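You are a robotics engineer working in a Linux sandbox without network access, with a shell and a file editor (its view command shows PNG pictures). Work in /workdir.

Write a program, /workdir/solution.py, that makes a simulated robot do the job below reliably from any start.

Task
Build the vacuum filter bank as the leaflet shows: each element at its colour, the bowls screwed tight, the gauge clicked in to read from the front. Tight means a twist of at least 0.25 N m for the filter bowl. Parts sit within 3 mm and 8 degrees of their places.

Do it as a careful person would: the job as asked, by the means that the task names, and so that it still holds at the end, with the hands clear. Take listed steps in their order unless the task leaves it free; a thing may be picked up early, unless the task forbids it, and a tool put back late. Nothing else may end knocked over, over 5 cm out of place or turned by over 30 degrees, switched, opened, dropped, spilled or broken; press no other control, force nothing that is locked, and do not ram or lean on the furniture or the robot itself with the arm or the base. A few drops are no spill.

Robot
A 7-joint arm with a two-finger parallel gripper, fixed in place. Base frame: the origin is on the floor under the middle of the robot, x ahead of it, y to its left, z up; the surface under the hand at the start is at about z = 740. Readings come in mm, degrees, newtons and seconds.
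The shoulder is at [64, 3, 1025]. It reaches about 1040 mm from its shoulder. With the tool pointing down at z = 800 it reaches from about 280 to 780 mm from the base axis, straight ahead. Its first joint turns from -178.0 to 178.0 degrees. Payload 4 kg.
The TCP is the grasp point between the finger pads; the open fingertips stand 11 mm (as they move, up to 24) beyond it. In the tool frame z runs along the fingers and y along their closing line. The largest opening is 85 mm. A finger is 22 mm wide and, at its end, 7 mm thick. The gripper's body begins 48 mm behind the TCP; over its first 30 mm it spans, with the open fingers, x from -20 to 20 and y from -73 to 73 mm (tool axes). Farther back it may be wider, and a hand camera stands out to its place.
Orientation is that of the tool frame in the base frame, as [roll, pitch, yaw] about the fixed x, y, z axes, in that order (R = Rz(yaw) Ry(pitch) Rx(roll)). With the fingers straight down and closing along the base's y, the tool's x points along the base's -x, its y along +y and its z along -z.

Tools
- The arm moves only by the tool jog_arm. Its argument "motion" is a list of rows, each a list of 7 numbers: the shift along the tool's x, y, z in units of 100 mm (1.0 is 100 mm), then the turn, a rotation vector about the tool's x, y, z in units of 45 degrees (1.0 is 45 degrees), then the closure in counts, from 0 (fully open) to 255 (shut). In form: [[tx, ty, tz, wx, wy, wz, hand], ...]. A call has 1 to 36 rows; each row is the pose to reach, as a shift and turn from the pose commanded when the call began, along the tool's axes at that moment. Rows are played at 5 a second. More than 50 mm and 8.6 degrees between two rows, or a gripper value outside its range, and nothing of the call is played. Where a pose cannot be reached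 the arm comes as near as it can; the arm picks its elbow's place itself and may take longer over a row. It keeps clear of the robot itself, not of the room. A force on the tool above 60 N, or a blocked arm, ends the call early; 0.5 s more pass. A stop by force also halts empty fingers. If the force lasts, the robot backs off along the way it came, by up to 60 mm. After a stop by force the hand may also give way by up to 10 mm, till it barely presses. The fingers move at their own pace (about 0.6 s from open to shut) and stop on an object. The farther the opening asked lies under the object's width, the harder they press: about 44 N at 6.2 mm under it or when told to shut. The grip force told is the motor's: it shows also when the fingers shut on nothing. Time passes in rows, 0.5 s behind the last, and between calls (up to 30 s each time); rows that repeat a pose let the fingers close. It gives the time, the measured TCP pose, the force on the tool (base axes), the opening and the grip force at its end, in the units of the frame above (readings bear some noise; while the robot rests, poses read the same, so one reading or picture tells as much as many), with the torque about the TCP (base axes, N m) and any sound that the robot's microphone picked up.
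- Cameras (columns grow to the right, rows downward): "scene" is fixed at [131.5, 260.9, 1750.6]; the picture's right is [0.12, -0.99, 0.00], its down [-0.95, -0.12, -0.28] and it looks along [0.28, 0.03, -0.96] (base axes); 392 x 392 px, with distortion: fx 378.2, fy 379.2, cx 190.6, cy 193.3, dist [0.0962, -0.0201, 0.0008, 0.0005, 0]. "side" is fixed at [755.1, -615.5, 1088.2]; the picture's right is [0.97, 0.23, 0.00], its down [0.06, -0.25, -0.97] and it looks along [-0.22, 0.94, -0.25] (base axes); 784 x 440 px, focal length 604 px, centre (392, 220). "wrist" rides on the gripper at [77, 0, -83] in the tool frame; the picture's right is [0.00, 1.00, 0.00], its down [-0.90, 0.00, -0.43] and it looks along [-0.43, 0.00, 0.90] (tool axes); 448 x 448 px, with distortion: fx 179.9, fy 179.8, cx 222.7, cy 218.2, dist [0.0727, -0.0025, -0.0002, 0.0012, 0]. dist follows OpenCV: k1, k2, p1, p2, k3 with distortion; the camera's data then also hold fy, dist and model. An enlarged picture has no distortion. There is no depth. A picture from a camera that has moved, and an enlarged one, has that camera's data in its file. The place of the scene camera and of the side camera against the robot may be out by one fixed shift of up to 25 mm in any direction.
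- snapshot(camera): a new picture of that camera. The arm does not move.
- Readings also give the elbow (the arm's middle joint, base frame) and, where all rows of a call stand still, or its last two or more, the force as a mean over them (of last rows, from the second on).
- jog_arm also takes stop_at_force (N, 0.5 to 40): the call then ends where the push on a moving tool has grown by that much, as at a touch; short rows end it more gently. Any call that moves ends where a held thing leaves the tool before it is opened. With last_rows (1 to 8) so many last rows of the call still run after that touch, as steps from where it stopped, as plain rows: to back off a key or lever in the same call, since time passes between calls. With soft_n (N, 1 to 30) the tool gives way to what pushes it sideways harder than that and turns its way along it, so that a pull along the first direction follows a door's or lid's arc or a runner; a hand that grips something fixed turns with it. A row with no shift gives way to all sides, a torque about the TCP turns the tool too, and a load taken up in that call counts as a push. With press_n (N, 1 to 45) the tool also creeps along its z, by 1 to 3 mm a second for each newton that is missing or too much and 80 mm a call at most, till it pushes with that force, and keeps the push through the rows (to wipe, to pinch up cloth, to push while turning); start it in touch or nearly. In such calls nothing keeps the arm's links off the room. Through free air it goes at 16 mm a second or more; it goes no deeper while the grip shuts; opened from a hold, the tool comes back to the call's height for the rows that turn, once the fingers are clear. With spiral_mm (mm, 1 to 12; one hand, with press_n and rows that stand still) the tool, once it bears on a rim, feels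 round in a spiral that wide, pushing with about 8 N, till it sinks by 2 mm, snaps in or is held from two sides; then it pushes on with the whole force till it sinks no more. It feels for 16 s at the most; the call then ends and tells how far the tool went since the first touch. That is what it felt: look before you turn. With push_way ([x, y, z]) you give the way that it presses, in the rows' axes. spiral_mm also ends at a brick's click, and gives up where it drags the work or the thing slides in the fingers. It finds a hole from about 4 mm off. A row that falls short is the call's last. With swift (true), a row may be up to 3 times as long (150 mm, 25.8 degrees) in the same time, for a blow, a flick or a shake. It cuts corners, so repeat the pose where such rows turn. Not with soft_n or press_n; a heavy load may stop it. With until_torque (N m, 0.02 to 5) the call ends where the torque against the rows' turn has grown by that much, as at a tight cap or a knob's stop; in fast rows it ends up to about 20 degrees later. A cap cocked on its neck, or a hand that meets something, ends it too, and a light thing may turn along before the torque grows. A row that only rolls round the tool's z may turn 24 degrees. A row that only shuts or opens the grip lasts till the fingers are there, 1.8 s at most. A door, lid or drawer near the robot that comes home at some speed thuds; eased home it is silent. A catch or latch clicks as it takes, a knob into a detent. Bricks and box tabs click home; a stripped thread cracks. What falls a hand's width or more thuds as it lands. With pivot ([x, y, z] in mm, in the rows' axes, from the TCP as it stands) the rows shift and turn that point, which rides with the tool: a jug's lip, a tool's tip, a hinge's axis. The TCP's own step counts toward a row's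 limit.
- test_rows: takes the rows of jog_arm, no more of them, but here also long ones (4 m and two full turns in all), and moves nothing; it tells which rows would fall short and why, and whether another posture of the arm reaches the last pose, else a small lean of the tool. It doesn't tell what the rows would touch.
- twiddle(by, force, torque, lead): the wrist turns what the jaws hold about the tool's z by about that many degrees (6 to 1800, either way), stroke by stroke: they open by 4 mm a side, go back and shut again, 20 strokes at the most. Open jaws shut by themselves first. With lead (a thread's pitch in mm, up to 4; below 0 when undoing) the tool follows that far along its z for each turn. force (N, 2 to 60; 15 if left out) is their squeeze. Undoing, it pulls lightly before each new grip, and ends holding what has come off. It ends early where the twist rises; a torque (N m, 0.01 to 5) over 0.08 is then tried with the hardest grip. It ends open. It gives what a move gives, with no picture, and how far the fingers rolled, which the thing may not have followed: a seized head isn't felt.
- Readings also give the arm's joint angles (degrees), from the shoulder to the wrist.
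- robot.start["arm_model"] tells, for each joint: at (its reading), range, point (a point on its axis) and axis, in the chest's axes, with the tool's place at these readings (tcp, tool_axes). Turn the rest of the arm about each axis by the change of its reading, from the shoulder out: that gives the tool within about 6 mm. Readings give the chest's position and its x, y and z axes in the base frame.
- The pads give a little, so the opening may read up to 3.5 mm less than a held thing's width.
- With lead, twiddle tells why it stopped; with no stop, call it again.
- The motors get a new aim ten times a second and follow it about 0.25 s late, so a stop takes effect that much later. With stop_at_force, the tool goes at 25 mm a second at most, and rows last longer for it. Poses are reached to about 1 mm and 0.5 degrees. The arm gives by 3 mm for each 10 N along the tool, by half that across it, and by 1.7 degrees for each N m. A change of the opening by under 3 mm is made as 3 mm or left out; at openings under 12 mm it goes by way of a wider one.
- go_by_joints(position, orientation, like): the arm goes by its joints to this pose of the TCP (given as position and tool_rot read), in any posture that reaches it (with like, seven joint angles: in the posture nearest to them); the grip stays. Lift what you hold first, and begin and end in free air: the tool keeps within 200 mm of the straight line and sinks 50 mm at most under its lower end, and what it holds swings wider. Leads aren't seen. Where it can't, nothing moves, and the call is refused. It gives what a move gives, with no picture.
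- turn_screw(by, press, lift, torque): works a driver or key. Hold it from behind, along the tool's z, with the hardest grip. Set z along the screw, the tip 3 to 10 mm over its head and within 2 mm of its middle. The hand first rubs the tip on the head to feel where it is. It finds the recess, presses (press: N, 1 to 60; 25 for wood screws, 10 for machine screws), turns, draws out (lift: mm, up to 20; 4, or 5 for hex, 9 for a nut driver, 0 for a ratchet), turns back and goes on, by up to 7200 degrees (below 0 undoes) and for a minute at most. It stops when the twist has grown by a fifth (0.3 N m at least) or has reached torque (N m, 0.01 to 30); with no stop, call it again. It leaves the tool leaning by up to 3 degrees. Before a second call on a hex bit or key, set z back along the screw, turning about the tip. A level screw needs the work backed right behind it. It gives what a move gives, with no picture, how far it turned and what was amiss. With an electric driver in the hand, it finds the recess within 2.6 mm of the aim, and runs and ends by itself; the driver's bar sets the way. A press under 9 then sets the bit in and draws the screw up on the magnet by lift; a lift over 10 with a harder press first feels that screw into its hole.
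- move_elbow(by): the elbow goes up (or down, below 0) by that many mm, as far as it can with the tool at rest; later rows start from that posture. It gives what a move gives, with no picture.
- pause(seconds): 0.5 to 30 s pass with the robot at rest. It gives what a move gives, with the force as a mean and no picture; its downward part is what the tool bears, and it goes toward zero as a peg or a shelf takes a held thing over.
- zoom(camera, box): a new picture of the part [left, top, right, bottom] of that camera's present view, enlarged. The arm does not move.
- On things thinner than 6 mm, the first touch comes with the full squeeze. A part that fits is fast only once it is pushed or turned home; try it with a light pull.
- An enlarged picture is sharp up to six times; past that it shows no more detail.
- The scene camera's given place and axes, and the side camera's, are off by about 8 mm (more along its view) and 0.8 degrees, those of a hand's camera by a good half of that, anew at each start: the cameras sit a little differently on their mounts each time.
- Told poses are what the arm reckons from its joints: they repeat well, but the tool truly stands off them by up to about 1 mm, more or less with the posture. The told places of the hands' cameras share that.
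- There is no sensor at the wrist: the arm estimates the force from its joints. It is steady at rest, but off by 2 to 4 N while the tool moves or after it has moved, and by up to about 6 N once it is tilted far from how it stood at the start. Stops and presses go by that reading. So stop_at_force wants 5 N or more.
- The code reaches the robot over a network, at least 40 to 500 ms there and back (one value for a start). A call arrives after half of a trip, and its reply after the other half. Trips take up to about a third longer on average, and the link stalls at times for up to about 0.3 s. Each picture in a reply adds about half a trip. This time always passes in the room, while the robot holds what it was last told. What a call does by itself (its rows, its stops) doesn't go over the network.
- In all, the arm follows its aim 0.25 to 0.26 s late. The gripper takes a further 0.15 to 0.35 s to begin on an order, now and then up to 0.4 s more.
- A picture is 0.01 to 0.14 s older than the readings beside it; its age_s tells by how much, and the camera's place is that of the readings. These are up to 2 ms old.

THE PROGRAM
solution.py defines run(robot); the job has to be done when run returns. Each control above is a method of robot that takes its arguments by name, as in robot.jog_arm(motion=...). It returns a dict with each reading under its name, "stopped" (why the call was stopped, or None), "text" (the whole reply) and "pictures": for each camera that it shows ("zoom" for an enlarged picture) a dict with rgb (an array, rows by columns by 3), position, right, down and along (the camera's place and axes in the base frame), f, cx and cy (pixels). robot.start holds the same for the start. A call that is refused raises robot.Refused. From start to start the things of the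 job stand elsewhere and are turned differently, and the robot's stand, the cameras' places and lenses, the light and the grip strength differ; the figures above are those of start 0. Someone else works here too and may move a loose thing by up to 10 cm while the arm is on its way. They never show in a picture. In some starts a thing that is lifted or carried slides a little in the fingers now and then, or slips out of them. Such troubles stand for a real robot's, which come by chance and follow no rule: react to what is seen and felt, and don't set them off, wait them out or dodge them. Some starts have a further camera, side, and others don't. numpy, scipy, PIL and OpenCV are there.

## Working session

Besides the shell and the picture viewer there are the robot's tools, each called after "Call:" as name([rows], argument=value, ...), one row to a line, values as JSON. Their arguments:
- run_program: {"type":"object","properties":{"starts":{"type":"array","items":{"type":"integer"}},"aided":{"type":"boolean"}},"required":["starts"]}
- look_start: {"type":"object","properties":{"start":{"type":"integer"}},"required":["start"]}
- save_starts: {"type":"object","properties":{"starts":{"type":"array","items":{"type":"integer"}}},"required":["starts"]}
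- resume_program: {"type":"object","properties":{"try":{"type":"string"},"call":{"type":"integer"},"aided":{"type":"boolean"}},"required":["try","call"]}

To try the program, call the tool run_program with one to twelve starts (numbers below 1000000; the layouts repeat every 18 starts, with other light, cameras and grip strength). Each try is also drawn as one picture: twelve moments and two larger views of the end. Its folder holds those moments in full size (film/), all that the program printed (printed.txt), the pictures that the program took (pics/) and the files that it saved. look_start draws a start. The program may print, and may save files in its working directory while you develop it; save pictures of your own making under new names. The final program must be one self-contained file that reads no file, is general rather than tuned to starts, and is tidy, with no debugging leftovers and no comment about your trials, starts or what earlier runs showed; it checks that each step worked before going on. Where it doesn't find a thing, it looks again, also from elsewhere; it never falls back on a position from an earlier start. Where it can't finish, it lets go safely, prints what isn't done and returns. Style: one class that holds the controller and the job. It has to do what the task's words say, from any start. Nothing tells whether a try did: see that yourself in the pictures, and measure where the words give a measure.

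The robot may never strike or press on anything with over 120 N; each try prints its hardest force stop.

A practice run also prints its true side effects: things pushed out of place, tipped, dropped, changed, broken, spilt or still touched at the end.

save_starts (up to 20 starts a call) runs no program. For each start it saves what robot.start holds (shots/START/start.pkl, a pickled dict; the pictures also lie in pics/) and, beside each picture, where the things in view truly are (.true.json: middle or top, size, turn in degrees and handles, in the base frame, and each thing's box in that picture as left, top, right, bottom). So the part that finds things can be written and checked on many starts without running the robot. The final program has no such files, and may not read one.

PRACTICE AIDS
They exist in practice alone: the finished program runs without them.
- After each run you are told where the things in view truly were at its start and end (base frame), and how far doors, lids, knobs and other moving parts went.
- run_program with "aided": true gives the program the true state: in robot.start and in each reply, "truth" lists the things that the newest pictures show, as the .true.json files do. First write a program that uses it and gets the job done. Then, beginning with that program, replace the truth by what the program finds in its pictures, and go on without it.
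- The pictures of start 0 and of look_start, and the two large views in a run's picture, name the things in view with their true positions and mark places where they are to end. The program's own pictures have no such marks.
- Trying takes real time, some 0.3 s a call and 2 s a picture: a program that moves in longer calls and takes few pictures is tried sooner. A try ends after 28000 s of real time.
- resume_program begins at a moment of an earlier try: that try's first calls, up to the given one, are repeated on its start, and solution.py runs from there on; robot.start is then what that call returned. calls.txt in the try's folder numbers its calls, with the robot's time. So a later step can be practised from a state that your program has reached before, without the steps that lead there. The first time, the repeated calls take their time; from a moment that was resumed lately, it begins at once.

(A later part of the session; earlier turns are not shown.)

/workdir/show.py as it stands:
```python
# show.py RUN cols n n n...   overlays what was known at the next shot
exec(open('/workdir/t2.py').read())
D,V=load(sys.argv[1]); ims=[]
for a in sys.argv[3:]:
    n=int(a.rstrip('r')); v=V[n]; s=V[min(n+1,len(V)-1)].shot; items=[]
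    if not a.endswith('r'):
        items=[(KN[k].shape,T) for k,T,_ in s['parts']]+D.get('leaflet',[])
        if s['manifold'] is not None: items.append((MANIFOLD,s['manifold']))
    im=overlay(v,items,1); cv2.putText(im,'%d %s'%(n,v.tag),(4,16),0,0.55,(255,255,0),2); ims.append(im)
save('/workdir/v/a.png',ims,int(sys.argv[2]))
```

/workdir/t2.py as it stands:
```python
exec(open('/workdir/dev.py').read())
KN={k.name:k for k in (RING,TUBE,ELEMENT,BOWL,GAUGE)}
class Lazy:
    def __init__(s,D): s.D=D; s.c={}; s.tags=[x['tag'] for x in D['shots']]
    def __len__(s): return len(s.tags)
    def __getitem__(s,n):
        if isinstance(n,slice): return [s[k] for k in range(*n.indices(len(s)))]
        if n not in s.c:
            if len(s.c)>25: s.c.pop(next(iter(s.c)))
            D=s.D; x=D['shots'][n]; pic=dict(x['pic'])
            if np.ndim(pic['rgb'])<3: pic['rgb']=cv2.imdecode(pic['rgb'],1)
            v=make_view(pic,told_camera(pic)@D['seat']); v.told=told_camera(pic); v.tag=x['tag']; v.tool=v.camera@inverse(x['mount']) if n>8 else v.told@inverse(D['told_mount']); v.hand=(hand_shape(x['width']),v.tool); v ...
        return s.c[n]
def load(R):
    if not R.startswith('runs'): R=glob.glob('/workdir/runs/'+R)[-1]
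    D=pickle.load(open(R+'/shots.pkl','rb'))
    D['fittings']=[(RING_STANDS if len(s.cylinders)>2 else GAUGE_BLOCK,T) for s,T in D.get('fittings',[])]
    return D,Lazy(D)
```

Call:
run_program(starts=[55,44,46,47,49,51,52,53,61,63,56,58])

```text
start 55: the program ran to its end; ended at 1084 s after 433 calls; force stops 0; side effects: none; picture: runs/044_start55/film.png
truly, at the start (base frame, mm): filter manifold middle [467.0, -186.0, 770.0], turned -101.0 degrees; seal ring middle [382.0, 205.0, 760.0], turned 90.0 degrees; core tube middle [418.0, 330.0, 765.0], turned 107.0 degrees; white filter element middle [511.0, 16.0, 769.0], turned -10.0 degrees; seal ring middle [382.0, 120.0, 760.0], turned 90.0 degrees; core tube middle [448.0, 141.0, 773.0], turned -97.0 degrees; yellow filter element middle [529.0, 235.0, 769.0], turned -140.0 degrees; seal ring middle [382.0, 35.0, 760.0], turned 90.0 degrees; core tube middle [353.0, -163.0, 765.0], turned 110.0 degrees; green filter element middle [515.0, 96.0, 769.0], turned 97.0 degrees; filter bowl middle [478.0, -411.0, 782.0], turned 99.0 degrees; filter bowl middle [492.0, -495.0, 782.0], turned 99.0 degrees; filter bowl middle [505.0, -579.0, 782.0], turned 99.0 degrees; vacuum gauge middle [413.0, -490.0, 765.0], turned -61.0 degrees; parts board middle [448.0, 120.0, 750.0], turned -90.0 degrees
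truly, at the end (base frame, mm): filter manifold middle [466.0, -186.0, 770.0], turned -100.0 degrees; seal ring middle [470.0, -162.0, 772.0], turned -33.0 degrees; core tube middle [457.0, -238.0, 810.0], turned -173.0 degrees; white filter element middle [485.0, -86.0, 806.0], turned -132.0 degrees; seal ring middle [457.0, -237.0, 772.0], turned -176.0 degrees; core tube middle [485.0, -86.0, 810.0], turned 132.0 degrees; yellow filter element middle [471.0, -163.0, 806.0], turned 51.0 degrees; seal ring middle [484.0, -86.0, 772.0], turned 15.0 degrees; core tube middle [471.0, -162.0, 810.0], turned -5.0 degrees; green filter element middle [458.0, -238.0, 806.0], turned -163.0 degrees; filter bowl middle [457.0, -238.0, 809.0], turned -100.0 degrees; filter bowl middle [471.0, -162.0, 809.0], turned -10.0 degrees; filter bowl middle [485.0, -86.0, 809.0], turned -23.0 degrees; vacuum gauge middle [445.0, -300.0, 791.0], turned -101.0 degrees; parts board middle [448.0, 121.0, 750.0], turned -90.0 degrees; leaflet middle [782.0, -152.0, 873.0], turned -81.0 degrees
UNDONE [] 0 troubles 0 cpu 138 MB 154

start 44: the program ran to its end; ended at 1236 s after 470 calls; force stops 0; side effects: none; picture: runs/044_start44/film.png
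truly, at the start (base frame, mm): filter manifold middle [479.0, 17.0, 770.0], turned -90.0 degrees; seal ring middle [382.0, 405.0, 760.0], turned 90.0 degrees; core tube middle [450.0, 489.0, 765.0], turned 178.0 degrees; white filter element middle [528.0, 235.0, 769.0], turned 90.0 degrees; seal ring middle [382.0, 320.0, 760.0], turned 90.0 degrees; core tube middle [478.0, 301.0, 773.0], turned -178.0 degrees; yellow filter element middle [533.0, 432.0, 769.0], turned 5.0 degrees; seal ring middle [382.0, 235.0, 760.0], turned 90.0 degrees; core tube middle [630.0, 185.0, 765.0], turned 113.0 degrees; green filter element middle [528.0, 320.0, 769.0], turned 90.0 degrees; filter bowl middle [472.0, -198.0, 773.0], turned 123.0 degrees; filter bowl middle [493.0, -302.0, 782.0], turned 97.0 degrees; filter bowl middle [503.0, -387.0, 782.0], turned 97.0 degrees; vacuum gauge middle [389.0, -314.0, 768.0], turned -83.0 degrees; parts board middle [448.0, 320.0, 750.0], turned -90.0 degrees; leaflet middle [780.0, -48.0, 873.0], turned -93.0 degrees
truly, at the end (base frame, mm): filter manifold middle [477.0, 17.0, 770.0], turned -89.0 degrees; seal ring middle [476.0, 41.0, 772.0], turned -122.0 degrees; core tube middle [477.0, 41.0, 810.0], turned 13.0 degrees; white filter element middle [475.0, 118.0, 806.0], turned -41.0 degrees; seal ring middle [476.0, 117.0, 772.0], turned -89.0 degrees; core tube middle [475.0, 118.0, 810.0], turned 53.0 degrees; yellow filter element middle [477.0, 41.0, 806.0], turned -160.0 degrees; seal ring middle [477.0, -36.0, 772.0], turned -166.0 degrees; core tube middle [478.0, -36.0, 810.0], turned -125.0 degrees; green filter element middle [478.0, -35.0, 806.0], turned -179.0 degrees; filter bowl middle [478.0, -36.0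, 809.0], turned -159.0 degrees; filter bowl middle [475.0, 118.0, 809.0], turned 11.0 degrees; filter bowl middle [477.0, 41.0, 809.0], turned -16.0 degrees; vacuum gauge middle [478.0, -99.0, 791.0], turned -89.0 degrees; parts board middle [439.0, -309.0, 751.0], turned -83.0 degrees; leaflet middle [780.0, -48.0, 873.0], turned -93.0 degrees
UNDONE [] 0 troubles 1 cpu 143 MB 162

start 46: the program ran to its end; ended at 1034 s after 419 calls; force stops 0; side effects: none; picture: runs/044_start46/film.png
truly, at the start (base frame, mm): filter manifold middle [447.0, -92.0, 770.0], turned -95.0 degrees; seal ring middle [382.0, 305.0, 760.0], turned 90.0 degrees; core tube middle [330.0, 304.0, 773.0], turned 171.0 degrees; white filter element middle [512.0, 167.0, 769.0], turned 44.0 degrees; seal ring middle [382.0, 220.0, 760.0], turned 90.0 degrees; core tube middle [456.0, 220.0, 773.0], turned 90.0 degrees; yellow filter element middle [531.0, 340.0, 769.0], turned 50.0 degrees; seal ring middle [382.0, 135.0, 760.0], turned 90.0 degrees; core tube middle [630.0, 66.0, 765.0], turned 76.0 degrees; green filter element middle [528.0, 220.0, 769.0], turned 90.0 degrees; filter bowl middle [503.0, -315.0, 782.0], turned 90.0 degrees; filter bowl middle [503.0, -400.0, 782.0], turned 90.0 degrees; filter bowl middle [503.0, -485.0, 782.0], turned 90.0 degrees; vacuum gauge middle [398.0, -400.0, 768.0], turned -90.0 degrees; leaflet middle [783.0, -86.0, 873.0], turned -87.0 degrees; parts board middle [448.0, -400.0, 751.0], turned -90.0 degrees
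truly, at the end (base frame, mm): filter manifold middle [447.0, -91.0, 770.0], turned -95.0 degrees; seal ring middle [449.0, -67.0, 772.0], turned -26.0 degrees; core tube middle [449.0, -67.0, 810.0], turned -17.0 degrees; white filter element middle [456.0, 9.0, 806.0], turned -93.0 degrees; seal ring middle [456.0, 10.0, 772.0], turned -84.0 degrees; core tube middle [455.0, 9.0, 810.0], turned -42.0 degrees; yellow filter element middle [449.0, -68.0, 806.0], turned -122.0 degrees; seal ring middle [442.0, -143.0, 772.0], turned -155.0 degrees; core tube middle [442.0, -144.0, 810.0], turned -157.0 degrees; green filter element middle [442.0, -144.0, 806.0], turned -167.0 degrees; filter bowl middle [449.0, -67.0, 809.0], turned -17.0 degrees; filter bowl middle [455.0, 9.0, 809.0], turned 0.0 degrees; filter bowl middle [442.0, -144.0, 809.0], turned -90.0 degrees; vacuum gauge middle [437.0, -207.0, 791.0], turned -95.0 degrees; parts board middle [448.0, -400.0, 751.0], turned -90.0 degrees
UNDONE [] 0 troubles 0 cpu 146 MB 155

start 47: the program ran to its end; ended at 1151 s after 462 calls; force stops 0; side effects: none; picture: runs/044_start47/film.png
truly, at the start (base frame, mm): filter manifold middle [479.0, -3.0, 770.0], turned -89.0 degrees; seal ring middle [382.0, 405.0, 760.0], turned 90.0 degrees; core tube middle [290.0, 297.0, 765.0], turned -68.0 degrees; white filter element middle [533.0, 265.0, 769.0], turned -103.0 degrees; seal ring middle [382.0, 320.0, 760.0], turned 90.0 degrees; core tube middle [483.0, 351.0, 773.0], turned -33.0 degrees; yellow filter element middle [536.0, 374.0, 769.0], turned -161.0 degrees; seal ring middle [382.0, 235.0, 760.0], turned 90.0 degrees; core tube middle [483.0, 259.0, 773.0], turned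 -172.0 degrees; green filter element middle [528.0, 320.0, 769.0], turned 90.0 degrees; filter bowl middle [494.0, -214.0, 782.0], turned 91.0 degrees; filter bowl middle [495.0, -299.0, 782.0], turned 91.0 degrees; filter bowl middle [496.0, -384.0, 782.0], turned 91.0 degrees; vacuum gauge middle [390.0, -301.0, 768.0], turned -89.0 degrees; parts board middle [448.0, 320.0, 750.0], turned -90.0 degrees
truly, at the end (base frame, mm): filter manifold middle [479.0, -3.0, 770.0], turned -89.0 degrees; seal ring middle [479.0, -56.0, 772.0], turned 151.0 degrees; core tube middle [479.0, -56.0, 810.0], turned -42.0 degrees; white filter element middle [479.0, 97.0, 806.0], turned 103.0 degrees; seal ring middle [478.0, 97.0, 772.0], turned -90.0 degrees; core tube middle [478.0, 98.0, 810.0], turned 180.0 degrees; yellow filter element middle [478.0, 20.0, 806.0], turned 35.0 degrees; seal ring middle [478.0, 21.0, 772.0], turned -119.0 degrees; core tube middle [478.0, 21.0, 810.0], turned 25.0 degrees; green filter element middle [480.0, -55.0, 806.0], turned -166.0 degrees; filter bowl middle [479.0, -56.0, 809.0], turned -129.0 degrees; filter bowl middle [477.0, 98.0, 809.0], turned 21.0 degrees; filter bowl middle [478.0, 21.0, 809.0], turned 9.0 degrees; vacuum gauge middle [480.0, -119.0, 791.0], turned -89.0 degrees; parts board middle [440.0, -300.0, 751.0], turned -89.0 degrees; leaflet middle [770.0, 37.0, 873.0], turned -93.0 degrees
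UNDONE [] 0 troubles 3 cpu 151 MB 153

start 49: the program ran to its end; ended at 417 s after 146 calls; force stops 0; side effects: none; picture: runs/044_start49/film.png
truly, at the start (base frame, mm): filter manifold middle [485.0, 427.0, 770.0], turned -47.0 degrees; seal ring middle [125.0, 627.0, 760.0], turned 135.0 degrees; core tube middle [146.0, 537.0, 773.0], turned -110.0 degrees; white filter element middle [342.0, 622.0, 769.0], turned -122.0 degrees; seal ring middle [185.0, 567.0, 760.0], turned 135.0 degrees; core tube middle [219.0, 609.0, 773.0], turned -111.0 degrees; yellow filter element middle [206.0, 749.0, 769.0], turned 52.0 degrees; seal ring middle [245.0, 507.0, 760.0], turned 135.0 degrees; core tube middle [303.0, 356.0, 765.0], turned -17.0 degrees; green filter element middle [289.0, 670.0, 769.0], turned 135.0 degrees; filter bowl middle [637.0, 261.0, 782.0], turned 137.0 degrees; filter bowl middle [698.0, 203.0, 782.0], turned 137.0 degrees; filter bowl middle [760.0, 144.0, 782.0], turned 137.0 degrees; vacuum gauge middle [649.0, 153.0, 765.0], turned -146.0 degrees
truly, at the end (base frame, mm): filter manifold middle [485.0, 427.0, 770.0], turned -47.0 degrees; seal ring middle [417.0, 501.0, 772.0], turned -91.0 degrees; core tube middle [146.0, 536.0, 773.0], turned -110.0 degrees; white filter element middle [342.0, 621.0, 769.0], turned -122.0 degrees; seal ring middle [458.0, 439.0, 783.0], turned 133.0 degrees; core tube middle [218.0, 608.0, 773.0], turned -111.0 degrees; yellow filter element middle [205.0, 748.0, 769.0], turned 52.0 degrees; seal ring middle [245.0, 506.0, 760.0], turned 135.0 degrees; core tube middle [303.0, 356.0, 765.0], turned -17.0 degrees; green filter element middle [288.0, 670.0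, 769.0], turned 135.0 degrees; filter bowl middle [637.0, 261.0, 782.0], turned 137.0 degrees; filter bowl middle [698.0, 203.0, 782.0], turned 137.0 degrees; filter bowl middle [760.0, 144.0, 782.0], turned 137.0 degrees; vacuum gauge middle [649.0, 153.0, 765.0], turned -146.0 degrees; leaflet middle [684.0, 596.0, 873.0], turned -49.0 degrees; parts board middle [231.0, 613.0, 750.0], turned -45.0 degrees
UNDONE [('seal ring', 1), ('seal ring', 2), ('core tube', 0), ('core tube', 1), ('core tube', 2), ('filter element', 0), ('filter element', 1), ('filter element', 2), ('filter bowl', 0), ('filter bowl', 1), ('filter bowl', 2), ('vacuum gauge', 3)] 12 troubles 15 cpu 129 MB 154

start 51: the program ran to its end; ended at 1233 s after 458 calls; force stops 0; side effects: none; picture: runs/044_start51/film.png
truly, at the start (base frame, mm): filter manifold middle [390.0, 341.0, 770.0], turned -39.0 degrees; seal ring middle [54.0, 556.0, 760.0], turned 135.0 degrees; core tube middle [175.0, 680.0, 773.0], turned -55.0 degrees; white filter element middle [278.0, 540.0, 769.0], turned 135.0 degrees; seal ring middle [115.0, 496.0, 760.0], turned 135.0 degrees; core tube middle [201.0, 523.0, 773.0], turned -64.0 degrees; yellow filter element middle [29.0, 661.0, 761.0], turned -150.0 degrees; seal ring middle [175.0, 436.0, 760.0], turned 135.0 degrees; core tube middle [319.0, 274.0, 765.0], turned -174.0 degrees; green filter element middle [218.0, 600.0, 769.0], turned 135.0 degrees; filter bowl middle [578.0, 204.0, 782.0], turned 135.0 degrees; filter bowl middle [639.0, 144.0, 782.0], turned 135.0 degrees; filter bowl middle [715.0, 84.0, 773.0], turned 71.0 degrees; vacuum gauge middle [564.0, 69.0, 768.0], turned -45.0 degrees; parts board middle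 [161.0, 543.0, 750.0], turned -45.0 degrees
truly, at the end (base frame, mm): filter manifold middle [390.0, 341.0, 770.0], turned -39.0 degrees; seal ring middle [372.0, 356.0, 772.0], turned 67.0 degrees; core tube middle [311.0, 405.0, 810.0], turned 177.0 degrees; white filter element middle [311.0, 405.0, 806.0], turned 17.0 degrees; seal ring middle [312.0, 405.0, 772.0], turned -39.0 degrees; core tube middle [372.0, 356.0, 810.0], turned 152.0 degrees; yellow filter element middle [372.0, 355.0, 806.0], turned 36.0 degrees; seal ring middle [432.0, 308.0, 772.0], turned -105.0 degrees; core tube middle [432.0, 308.0, 810.0], turned -63.0 degrees; green filter element middle [432.0, 308.0, 806.0], turned -144.0 degrees; filter bowl middle [371.0, 356.0, 809.0], turned 32.0 degrees; filter bowl middle [311.0, 405.0, 809.0], turned 58.0 degrees; filter bowl middle [431.0, 308.0, 809.0], turned -88.0 degrees; vacuum gauge middle [480.0, 268.0, 791.0], turned -39.0 degrees; parts board middle [600.0, 105.0, 751.0], turned -45.0 degrees; parts board middle [162.0, 543.0, 750.0], turned -45.0 degrees
UNDONE [] 0 troubles 0 cpu 126 MB 150

start 52: the program ran to its end; ended at 473 s after 163 calls; force stops 0; side effects: none; picture: runs/044_start52/film.png
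truly, at the start (base frame, mm): filter manifold middle [473.0, -126.0, 770.0], turned -91.0 degrees; seal ring middle [382.0, 255.0, 760.0], turned 90.0 degrees; core tube middle [609.0, 325.0, 765.0], turned -179.0 degrees; white filter element middle [541.0, 96.0, 769.0], turned 99.0 degrees; seal ring middle [382.0, 170.0, 760.0], turned 90.0 degrees; core tube middle [496.0, 125.0, 773.0], turned 159.0 degrees; yellow filter element middle [528.0, 255.0, 769.0], turned 90.0 degrees; seal ring middle [382.0, 85.0, 760.0], turned 90.0 degrees; core tube middle [609.0, 31.0, 765.0], turned -72.0 degrees; green filter element middle [542.0, 151.0, 769.0], turned 157.0 degrees; filter bowl middle [504.0, -363.0, 782.0], turned 89.0 degrees; filter bowl middle [503.0, -448.0, 782.0], turned 89.0 degrees; filter bowl middle [501.0, -533.0, 782.0], turned 89.0 degrees; vacuum gauge middle [398.0, -446.0, 768.0], turned -91.0 degrees; parts board middle [448.0, 170.0, 750.0], turned -90.0 degrees
truly, at the end (base frame, mm): filter manifold middle [473.0, -126.0, 770.0], turned -91.0 degrees; seal ring middle [473.0, -102.0, 772.0], turned 2.0 degrees; core tube middle [609.0, 325.0, 765.0], turned -179.0 degrees; white filter element middle [541.0, 96.0, 769.0], turned 99.0 degrees; seal ring middle [465.0, -189.0, 783.0], turned -179.0 degrees; core tube middle [496.0, 125.0, 773.0], turned 159.0 degrees; yellow filter element middle [528.0, 255.0, 769.0], turned 90.0 degrees; seal ring middle [475.0, -24.0, 772.0], turned -27.0 degrees; core tube middle [609.0, 31.0, 765.0], turned -72.0 degrees; green filter element middle [542.0, 151.0, 769.0], turned 157.0 degrees; filter bowl middle [504.0, -363.0, 782.0], turned 89.0 degrees; filter bowl middle [503.0, -448.0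, 782.0], turned 89.0 degrees; filter bowl middle [501.0, -533.0, 782.0], turned 89.0 degrees; vacuum gauge middle [398.0, -446.0, 768.0], turned -91.0 degrees; parts board middle [448.0, -447.0, 751.0], turned -91.0 degrees; leaflet middle [784.0, -170.0, 873.0], turned -101.0 degrees
UNDONE [('seal ring', 2), ('core tube', 0), ('core tube', 1), ('core tube', 2), ('filter element', 0), ('filter element', 1), ('filter element', 2), ('filter bowl', 0), ('filter bowl', 1), ('filter bowl', 2), ('vacuum gauge', 3)] 11 troubles 9 cpu 130 MB 152

start 53: the program ran to its end; ended at 1298 s after 448 calls; force stops 0; side effects: none; picture: runs/044_start53/film.png
truly, at the start (base frame, mm): filter manifold middle [447.0, -50.0, 770.0], turned -86.0 degrees; seal ring middle [382.0, 355.0, 760.0], turned 90.0 degrees; core tube middle [277.0, 265.0, 765.0], turned -79.0 degrees; white filter element middle [546.0, 145.0, 769.0], turned 114.0 degrees; seal ring middle [382.0, 270.0, 760.0], turned 90.0 degrees; core tube middle [435.0, 309.0, 773.0], turned 136.0 degrees; yellow filter element middle [488.0, 452.0, 761.0], turned -152.0 degrees; seal ring middle [382.0, 185.0, 760.0], turned 90.0 degrees; core tube middle [300.0, 25.0, 765.0], turned -39.0 degrees; green filter element middle [528.0, 270.0, 769.0], turned 90.0 degrees; filter bowl middle [503.0, -265.0, 782.0], turned 90.0 degrees; filter bowl middle [504.0, -361.0, 773.0], turned -21.0 degrees; filter bowl middle [503.0, -435.0, 782.0], turned 90.0 degrees; vacuum gauge middle [398.0, -350.0, 768.0], turned -90.0 degrees; parts board middle [448.0, -350.0, 751.0], turned -90.0 degrees; leaflet middle [757.0, -28.0, 873.0], turned -102.0 degrees
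truly, at the end (base frame, mm): filter manifold middle [448.0, -50.0, 770.0], turned -86.0 degrees; seal ring middle [451.0, -103.0, 772.0], turned 173.0 degrees; core tube middle [446.0, -27.0, 810.0], turned 120.0 degrees; white filter element middle [440.0, 50.0, 806.0], turned 5.0 degrees; seal ring middle [439.0, 51.0, 772.0], turned 8.0 degrees; core tube middle [440.0, 50.0, 810.0], turned -9.0 degrees; yellow filter element middle [446.0, -27.0, 806.0], turned 29.0 degrees; seal ring middle [445.0, -26.0, 772.0], turned -129.0 degrees; core tube middle [452.0, -104.0, 810.0], turned 115.0 degrees; green filter element middle [452.0, -103.0, 806.0], turned -164.0 degrees; filter bowl middle [440.0, 50.0, 809.0], turned 15.0 degrees; filter bowl middle [452.0, -103.0, 809.0], turned -142.0 degrees; filter bowl middle [446.0, -26.0, 809.0], turned -2.0 degrees; vacuum gauge middle [456.0, -166.0, 791.0], turned -85.0 degrees; parts board middle [448.0, -350.0, 751.0], turned -90.0 degrees; leaflet middle [757.0, -28.0, 873.0], turned -102.0 degrees
UNDONE [] 0 troubles 0 cpu 135 MB 151

start 61: the program ran to its end; ended at 1254 s after 458 calls; force stops 0; side effects: none; picture: runs/044_start61/film.png
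truly, at the start (base frame, mm): filter manifold middle [501.0, 298.0, 770.0], turned -48.0 degrees; seal ring middle [161.0, 521.0, 760.0], turned 135.0 degrees; core tube middle [158.0, 623.0, 747.0], turned -127.0 degrees; white filter element middle [384.0, 504.0, 769.0], turned 135.0 degrees; seal ring middle [221.0, 461.0, 760.0], turned 135.0 degrees; core tube middle [257.0, 544.0, 773.0], turned -113.0 degrees; yellow filter element middle [295.0, 617.0, 769.0], turned -83.0 degrees; seal ring middle [281.0, 401.0, 760.0], turned 135.0 degrees; core tube middle [179.0, 393.0, 765.0], turned 65.0 degrees; green filter element middle [324.0, 564.0, 769.0], turned 135.0 degrees; filter bowl middle [679.0, 173.0, 782.0], turned 138.0 degrees; filter bowl middle [742.0, 115.0, 782.0], turned 138.0 degrees; filter bowl middle [805.0, 58.0, 782.0], turned 138.0 degrees; vacuum gauge middle [708.0, 65.0, 768.0], turned -42.0 degrees
truly, at the end (base frame, mm): filter manifold middle [500.0, 297.0, 770.0], turned -47.0 degrees; seal ring middle [536.0, 259.0, 772.0], turned -107.0 degrees; core tube middle [537.0, 259.0, 810.0], turned 128.0 degrees; white filter element middle [432.0, 372.0, 806.0], turned 11.0 degrees; seal ring middle [431.0, 370.0, 772.0], turned 63.0 degrees; core tube middle [431.0, 371.0, 810.0], turned 110.0 degrees; yellow filter element middle [484.0, 315.0, 806.0], turned 125.0 degrees; seal ring middle [483.0, 315.0, 772.0], turned 69.0 degrees; core tube middle [484.0, 315.0, 810.0], turned -103.0 degrees; green filter element middle [536.0, 259.0, 806.0], turned -127.0 degrees; filter bowl middle [536.0, 259.0, 809.0], turned -88.0 degrees; filter bowl middle [431.0, 371.0, 809.0], turned 53.0 degrees; filter bowl middle [483.0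, 315.0, 809.0], turned -4.0 degrees; vacuum gauge middle [579.0, 213.0, 791.0], turned -47.0 degrees; parts board middle [705.0, 75.0, 751.0], turned -42.0 degrees
UNDONE [] 0 troubles 0 cpu 149 MB 150

start 63: the program ran to its end; ended at 1292 s after 500 calls; force stops 0; side effects: none; picture: runs/044_start63/film.png
truly, at the start (base frame, mm): filter manifold middle [411.0, -196.0, 770.0], turned 90.0 degrees; seal ring middle [338.0, 204.0, 760.0], turned 88.0 degrees; core tube middle [235.0, 137.0, 765.0], turned -72.0 degrees; white filter element middle [485.0, 55.0, 769.0], turned 129.0 degrees; seal ring middle [335.0, 119.0, 760.0], turned 88.0 degrees; core tube middle [414.0, 159.0, 773.0], turned -111.0 degrees; yellow filter element middle [483.0, 239.0, 769.0], turned -75.0 degrees; seal ring middle [332.0, 34.0, 760.0], turned 88.0 degrees; core tube middle [555.0, -72.0, 765.0], turned 12.0 degrees; green filter element middle [481.0, 114.0, 769.0], turned 88.0 degrees; filter bowl middle [453.0, -415.0, 782.0], turned 90.0 degrees; filter bowl middle [453.0, -500.0, 782.0], turned 90.0 degrees; filter bowl middle [435.0, -586.0, 773.0], turned -29.0 degrees; vacuum gauge middle [348.0, -500.0, 768.0], turned -90.0 degrees; parts board middle [401.0, 117.0, 750.0], turned -92.0 degrees
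truly, at the end (base frame, mm): filter manifold middle [410.0, -197.0, 770.0], turned 90.0 degrees; seal ring middle [410.0, -144.0, 772.0], turned 17.0 degrees; core tube middle [410.0, -221.0, 810.0], turned 92.0 degrees; white filter element middle [411.0, -297.0, 806.0], turned -168.0 degrees; seal ring middle [412.0, -298.0, 772.0], turned -177.0 degrees; core tube middle [411.0, -297.0, 810.0], turned -34.0 degrees; yellow filter element middle [410.0, -221.0, 806.0], turned 104.0 degrees; seal ring middle [411.0, -221.0, 772.0], turned -161.0 degrees; core tube middle [410.0, -144.0, 810.0], turned -109.0 degrees; green filter element middle [411.0, -144.0, 806.0], turned -56.0 degrees; filter bowl middle [411.0, -221.0, 809.0], turned -22.0 degrees; filter bowl middle [411.0, -298.0, 809.0], turned -142.0 degrees; filter bowl middle [410.0, -144.0, 809.0], turned 129.0 degrees; vacuum gauge middle [409.0, -81.0, 791.0], turned 90.0 degrees; parts board middle [400.0, 117.0, 750.0], turned -92.0 degrees; leaflet middle [723.0, -181.0, 873.0], turned -80.0 degrees
UNDONE [] 0 troubles 0 cpu 165 MB 162

start 56: the program ran to its end; ended at 1171 s after 472 calls; force stops 0; side effects: none; picture: runs/044_start56/film.png
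truly, at the start (base frame, mm): filter manifold middle [373.0, 312.0, 770.0], turned -51.0 degrees; seal ring middle [54.0, 556.0, 760.0], turned 135.0 degrees; core tube middle [37.0, 503.0, 773.0], turned 36.0 degrees; white filter element middle [257.0, 548.0, 769.0], turned 78.0 degrees; seal ring middle [115.0, 496.0, 760.0], turned 135.0 degrees; core tube middle [146.0, 561.0, 773.0], turned -121.0 degrees; yellow filter element middle [134.0, 678.0, 769.0], turned 144.0 degrees; seal ring middle [175.0, 436.0, 760.0], turned 135.0 degrees; core tube middle [248.0, 298.0, 765.0], turned 51.0 degrees; green filter element middle [218.0, 600.0, 769.0], turned 135.0 degrees; filter bowl middle [590.0, 211.0, 782.0], turned 132.0 degrees; filter bowl middle [641.0, 140.0, 773.0], turned -85.0 degrees; filter bowl middle [703.0, 84.0, 782.0], turned 132.0 degrees; vacuum gauge middle [582.0, 103.0, 762.0], turned -4.0 degrees; parts board middle [605.0, 111.0, 751.0], turned -48.0 degrees
truly, at the end (base frame, mm): filter manifold middle [372.0, 310.0, 770.0], turned -52.0 degrees; seal ring middle [358.0, 329.0, 772.0], turned -137.0 degrees; core tube middle [310.0, 389.0, 810.0], turned -137.0 degrees; white filter element middle [311.0, 389.0, 806.0], turned -64.0 degrees; seal ring middle [309.0, 390.0, 772.0], turned 54.0 degrees; core tube middle [404.0, 269.0, 810.0], turned -28.0 degrees; yellow filter element middle [356.0, 328.0, 806.0], turned -32.0 degrees; seal ring middle [404.0, 269.0, 772.0], turned 128.0 degrees; core tube middle [357.0, 329.0, 810.0], turned -77.0 degrees; green filter element middle [404.0, 270.0, 806.0], turned -127.0 degrees; filter bowl middle [309.0, 390.0, 809.0], turned 58.0 degrees; filter bowl middle [404.0, 269.0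, 809.0], turned 54.0 degrees; filter bowl middle [357.0, 329.0, 809.0], turned 45.0 degrees; vacuum gauge middle [443.0, 219.0, 791.0], turned -53.0 degrees; parts board middle [605.0, 111.0, 751.0], turned -48.0 degrees
UNDONE [] 0 troubles 2 cpu 151 MB 153

start 58: the program ran to its end; ended at 1418 s after 531 calls; force stops 0; side effects: none; picture: runs/044_start58/film.png
truly, at the start (base frame, mm): filter manifold middle [423.0, 355.0, 770.0], turned -41.0 degrees; seal ring middle [90.0, 592.0, 760.0], turned 135.0 degrees; core tube middle [258.0, 727.0, 747.0], turned 135.0 degrees; white filter element middle [346.0, 546.0, 769.0], turned -121.0 degrees; seal ring middle [150.0, 532.0, 760.0], turned 135.0 degrees; core tube middle [201.0, 622.0, 773.0], turned -126.0 degrees; yellow filter element middle [150.0, 737.0, 765.0], turned 112.0 degrees; seal ring middle [210.0, 472.0, 760.0], turned 135.0 degrees; core tube middle [391.0, 607.0, 765.0], turned -41.0 degrees; green filter element middle [274.0, 610.0, 769.0], turned -38.0 degrees; filter bowl middle [606.0, 234.0, 773.0], turned -124.0 degrees; filter bowl middle [678.0, 174.0, 782.0], turned 145.0 degrees; filter bowl middle [747.0, 125.0, 782.0], turned 145.0 degrees; vacuum gauge middle [622.0, 123.0, 765.0], turned -79.0 degrees; parts board middle [646.0, 130.0, 751.0], turned -35.0 degrees
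truly, at the end (base frame, mm): filter manifold middle [423.0, 354.0, 770.0], turned -41.0 degrees; seal ring middle [346.0, 420.0, 772.0], turned 63.0 degrees; core tube middle [463.0, 320.0, 810.0], turned -123.0 degrees; white filter element middle [347.0, 421.0, 806.0], turned 138.0 degrees; seal ring middle [463.0, 320.0, 772.0], turned -115.0 degrees; core tube middle [347.0, 421.0, 810.0], turned 102.0 degrees; yellow filter element middle [405.0, 369.0, 806.0], turned -33.0 degrees; seal ring middle [404.0, 370.0, 772.0], turned 72.0 degrees; core tube middle [405.0, 370.0, 810.0], turned -174.0 degrees; green filter element middle [463.0, 320.0, 806.0], turned 70.0 degrees; filter bowl middle [463.0, 320.0, 809.0], turned -38.0 degrees; filter bowl middle [347.0, 421.0, 809.0], turned 67.0 degrees; filter bowl middle [405.0, 370.0, 809.0], turned 49.0 degrees; vacuum gauge middle [510.0, 278.0, 791.0], turned -40.0 degrees; parts board middle [646.0, 130.0, 751.0], turned -35.0 degrees; leaflet middle [684.0, 554.0, 873.0], turned -35.0 degrees
UNDONE [] 0 troubles 2 cpu 229 MB 165
```

```bash
cd /workdir; ./lg 044_start49 235 420 200 | grep -v "   q \|survey" | head -70; echo; ./lg 044_start52 320 480 200 | grep -v "   q \|survey" | head -50
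```

```text
[ 235 c76 #36] examine vacuum gauge [649. 152. 763.] -> ([649.0, 153.5, 765.5], 'tilt', 0.0, 0.79, None, False, -146.9)
[ 260 c86 #41] examine core tube [147. 533. 764.] -> ([146.1, 537.3, 770.9], 'tilt', 0.0, 0.89, None, False, False)
[ 269 c88 #42] examine core tube [201. 633. 773.] -> None
[ 283 c94 #45] examine core tube [765. 397. 748.] -> None
[ 302 c102 #49] examine core tube [303. 356. 762.] -> ([302.9, 356.2, 765.0], 'tilt', 0.0, 0.91, None, False, False)
[ 302 c102 #49] checkpoint 102 seal ring
[ 302 c102 #49] == install seal ring 0
[ 302 c102 #49] grip seal ring at [125. 628. 758.] stance [87, 614, 778, -27, -16, 31] lean 0.0 w 9.0 True 0.1s
[ 312 c104 #50] confirm 0.83 [-0.8, 0.2, -0.0]
[ 321 c108 #51] ref moved 0.5 [0.0, 0.51, 0.37] w 9.3 27.9
[ 334 c112 #52] hold 0.81 foot moved [0.13, 0.69, -0.47] y 19.3 swing [-2.7, 0.0, -0.2] w 9.3 28.1
[ 334 c112 #52] track 0.82 [-0.1, -0.4, -0.1] [-0.0, 0.0, -0.0]
[ 336 c114 #53] hold 0.81 foot moved [-0.07, 0.01, 0.22] y 19.3 swing [-0.2, 0.0, 0.1] w 9.3 27.7
[ 336 c114 #53] track 0.82 [-0.1, -0.0, -0.0] [-0.0, 0.0, -0.0]
[ 356 c124 #54] track 0.86 [0.6, 0.0, -0.2] [-0.0, 0.0, 0.1]
[ 356 c124 #54] measure seal ring 0 False 0.52 [0.3, 0.0, -0.8] [0.4, 0.4, -0.0]
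[ 367 c129 #55] track 0.81 [-0.5, 0.2, 0.1] [0.0, 0.0, 0.1]
[ 367 c129 #55] measure seal ring 0 True 0.51 [0.2, 0.0, -1.2] [-0.5, 0.9, -0.0]
[ 367 c129 #55] == install seal ring 1
[ 367 c129 #55] grip seal ring at [185. 567. 758.] stance [81, 587, 778, -31, 7, -12] lean 0.0 w 9.0 True 0.1s
[ 372 c131 #56] confirm 0.78 [-0.6, 1.2, -0.0]
[ 382 c135 #57] ref moved 0.6 [1.03, 1.09, 0.03] w 9.3 27.7
[ 389 c138 #58] !! TROUBLE in install : the seal ring is not seen in the hand 
[ 391 c139 #58] == install seal ring 1
[ 392 c141 #59] !! TROUBLE in install : the seal ring is not seen in the hand 
[ 394 c142 #59] == install seal ring 1
[ 394 c142 #59] set_down seal ring
[ 394 c142 #59] !! TROUBLE in install : no place to set the seal ring down 
[ 394 c142 #59] == install seal ring 2
[ 394 c142 #59] set_down seal ring
[ 394 c142 #59] !! TROUBLE in install : no place to set the seal ring down 
[ 394 c142 #59] == install seal ring 2
[ 394 c142 #59] set_down seal ring
[ 394 c142 #59] !! TROUBLE in install : no place to set the seal ring down 
[ 394 c142 #59] == install seal ring 2
[ 394 c142 #59] set_down seal ring
[ 394 c142 #59] !! TROUBLE in install : no place to set the seal ring down 
[ 394 c142 #59] == install seal ring 1
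[ 394 c142 #59] set_down seal ring
[ 394 c142 #59] !! TROUBLE in install : no place to set the seal ring down 
[ 394 c142 #59] == install seal ring 1
[ 394 c142 #59] set_down seal ring
[ 394 c142 #59] !! TROUBLE in install : no place to set the seal ring down 
[ 394 c142 #59] == install seal ring 1
[ 394 c142 #59] set_down seal ring
[ 394 c142 #59] !! TROUBLE in install : no place to set the seal ring down 
[ 394 c142 #59] == install seal ring 2
[ 394 c142 #59] set_down seal ring
[ 394 c142 #59] !! TROUBLE in install : no place to set the seal ring down 
[ 394 c142 #59] == install seal ring 2
[ 394 c142 #59] set_down seal ring
[ 394 c142 #59] !! TROUBLE in install : no place to set the seal ring down 
[ 394 c142 #59] == install seal ring 2
[ 394 c142 #59] set_down seal ring
[ 394 c142 #59] !! TROUBLE in install : no place to set the seal ring down 
[ 394 c142 #59] == install seal ring 1
[ 394 c142 #59] set_down seal ring
[ 394 c142 #59] !! TROUBLE in install : no place to set the seal ring down 
[ 394 c142 #59] == install seal ring 1
[ 394 c142 #59] set_down seal ring
[ 394 c142 #59] !! TROUBLE in install : no place to set the seal ring down 
[ 394 c142 #59] set_down seal ring
[ 394 c142 #59] !! TROUBLE in set_down : no place to set the seal ring down 
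[ 410 c143 #59]    ! [435.7, 450.8, 835.8] F [-1.7, -0.4, 0.2] w 5.1 stopped in row 22: TOUCH

[ 322 c101 #46] hold 0.82 foot moved [0.1, 0.03, -0.19] y -18.56 swing [-0.1, 0.1, 0.1] w 9.2 30.0
[ 322 c101 #46] track 0.84 [0.3, 0.1, -0.3] [-0.0, 0.0, 0.1]
[ 340 c108 #46]    ! [474.9, -25.4, 796.5] F [-1.5, -1.2, 2.1] w 43.7 stopped in row 15: TOUCH
[ 341 c110 #47] track 0.89 [-0.3, -0.2, 0.2] [-0.0, 0.0, -0.1]
[ 341 c110 #47] measure seal ring 0 True 0.81 [0.1, -0.2, -0.1] [-0.1, -0.4, -0.0]
[ 341 c110 #47] == install seal ring 1
[ 341 c110 #47] grip seal ring at [382. 254. 758.] stance [34, 423, 778, 29, 14, 25] lean 0.0 w 9.0 True 0.2s
[ 347 c112 #48] confirm 0.89 [-0.6, 0.5, 0.0]
[ 357 c116 #49] ref moved 0.74 [0.16, -1.41, 0.37] w 8.8 29.6
[ 365 c119 #50] hold 0.8 foot moved [0.09, 0.01, -0.48] y -18.66 swing [-0.0, 0.1, 0.0] w 8.8 29.7
[ 365 c119 #50] track 0.82 [0.1, 0.1, 0.1] [-0.0, 0.0, 0.1]
[ 367 c121 #51] hold 0.82 foot moved [0.12, 0.06, -0.28] y -18.6 swing [-0.2, 0.0, 0.1] w 8.8 29.6
[ 367 c121 #51] track 0.8 [-0.1, 0.1, -0.0] [-0.0, 0.0, 0.0]
[ 387 c131 #52] track 0.88 [0.1, -0.0, -0.3] [-0.0, -0.0, -0.1]
[ 387 c131 #52] measure seal ring 1 True 0.58 [0.2, -0.0, -0.6] [-0.2, 0.2, -0.0]
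[ 387 c131 #52] == install seal ring 2
[ 387 c131 #52] grip seal ring at [381. 170. 759.] stance [23, 374, 779, 30, 12, 21] lean 0.0 w 9.0 True 0.1s
[ 392 c133 #53] confirm 0.91 [0.7, -0.0, -0.0]
[ 403 c136 #53]    ! [407.5, 143.3, 782.6] F [0.2, -0.8, 0.4] w 0.0 stopped in row 2: the held thing left the tool; the commanded pose is now the measured one
[ 403 c136 #53] forget seal ring
[ 403 c136 #53] !! TROUBLE in install : the jaws did not shut on the seal ring 
[ 409 c139 #53] == install seal ring 2
[ 422 c145 #56] examine seal ring [378. 170. 759.] -> ([379.7, 171.3, 761.9], 'tilt', 0.7, 0.93, None, False, False)
[ 422 c145 #56] grip seal ring at [380. 171. 759.] stance [33, 370, 779, -31, 9, -14] lean 0.0 w 9.0 True 0.0s
[ 427 c147 #57] confirm 0.89 [0.1, 0.6, -0.0]
[ 437 c151 #58] ref moved 0.81 [0.61, 0.17, 0.02] w 8.8 29.5
[ 450 c155 #59] !! TROUBLE in install : the seal ring is not seen in the hand 
[ 452 c156 #59] == install seal ring 2
[ 453 c158 #60] !! TROUBLE in install : the seal ring is not seen in the hand 
[ 455 c159 #60] == install seal ring 2
[ 455 c159 #60] set_down seal ring
[ 455 c159 #60] !! TROUBLE in install : no place to set the seal ring down 
[ 455 c159 #60] == install seal ring 2
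[ 455 c159 #60] set_down seal ring
[ 455 c159 #60] !! TROUBLE in install : no place to set the seal ring down 
[ 455 c159 #60] == install seal ring 2
[ 455 c159 #60] set_down seal ring
[ 455 c159 #60] !! TROUBLE in install : no place to set the seal ring down 
[ 455 c159 #60] == install seal ring 2
[ 455 c159 #60] set_down seal ring
[ 455 c159 #60] !! TROUBLE in install : no place to set the seal ring down 
[ 455 c159 #60] == install seal ring 2
[ 455 c159 #60] set_down seal ring
[ 455 c159 #60] !! TROUBLE in install : no place to set the seal ring down 
[ 455 c159 #60] set_down seal ring
[ 455 c159 #60] !! TROUBLE in set_down : no place to set the seal ring down 
[ 466 c160 #60]    ! [446.8, -200.1, 844.0] F [-2.0, -1.9, 0.9] w 5.2 stopped in row 19: TOUCH
```

```bash
cd /workdir && python3 show.py 044_start49 3 57r 58r 59r; cp v/a.png v/b.png;  python3 show.py 044_start52 3 58r 59r 60r; python3 -c "
import cv2,numpy as np
cv2.imwrite('/workdir/v/a.png',np.vstack([cv2.imread('/workdir/v/b.png'),cv2.imread('/workdir/v/a.png')]))"; python3 - <<'E'
exec(open('/workdir/t2.py').read())
for r,ns in (('044_start49',(57,58,59)),('044_start52',(58,59,60))):
    D,V=load(r); print([V[n].shot['width'] for n in ns])
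E
```

```text
[9.3, 5.1, 5.1]
[8.8, 5.2, 5.2]
```

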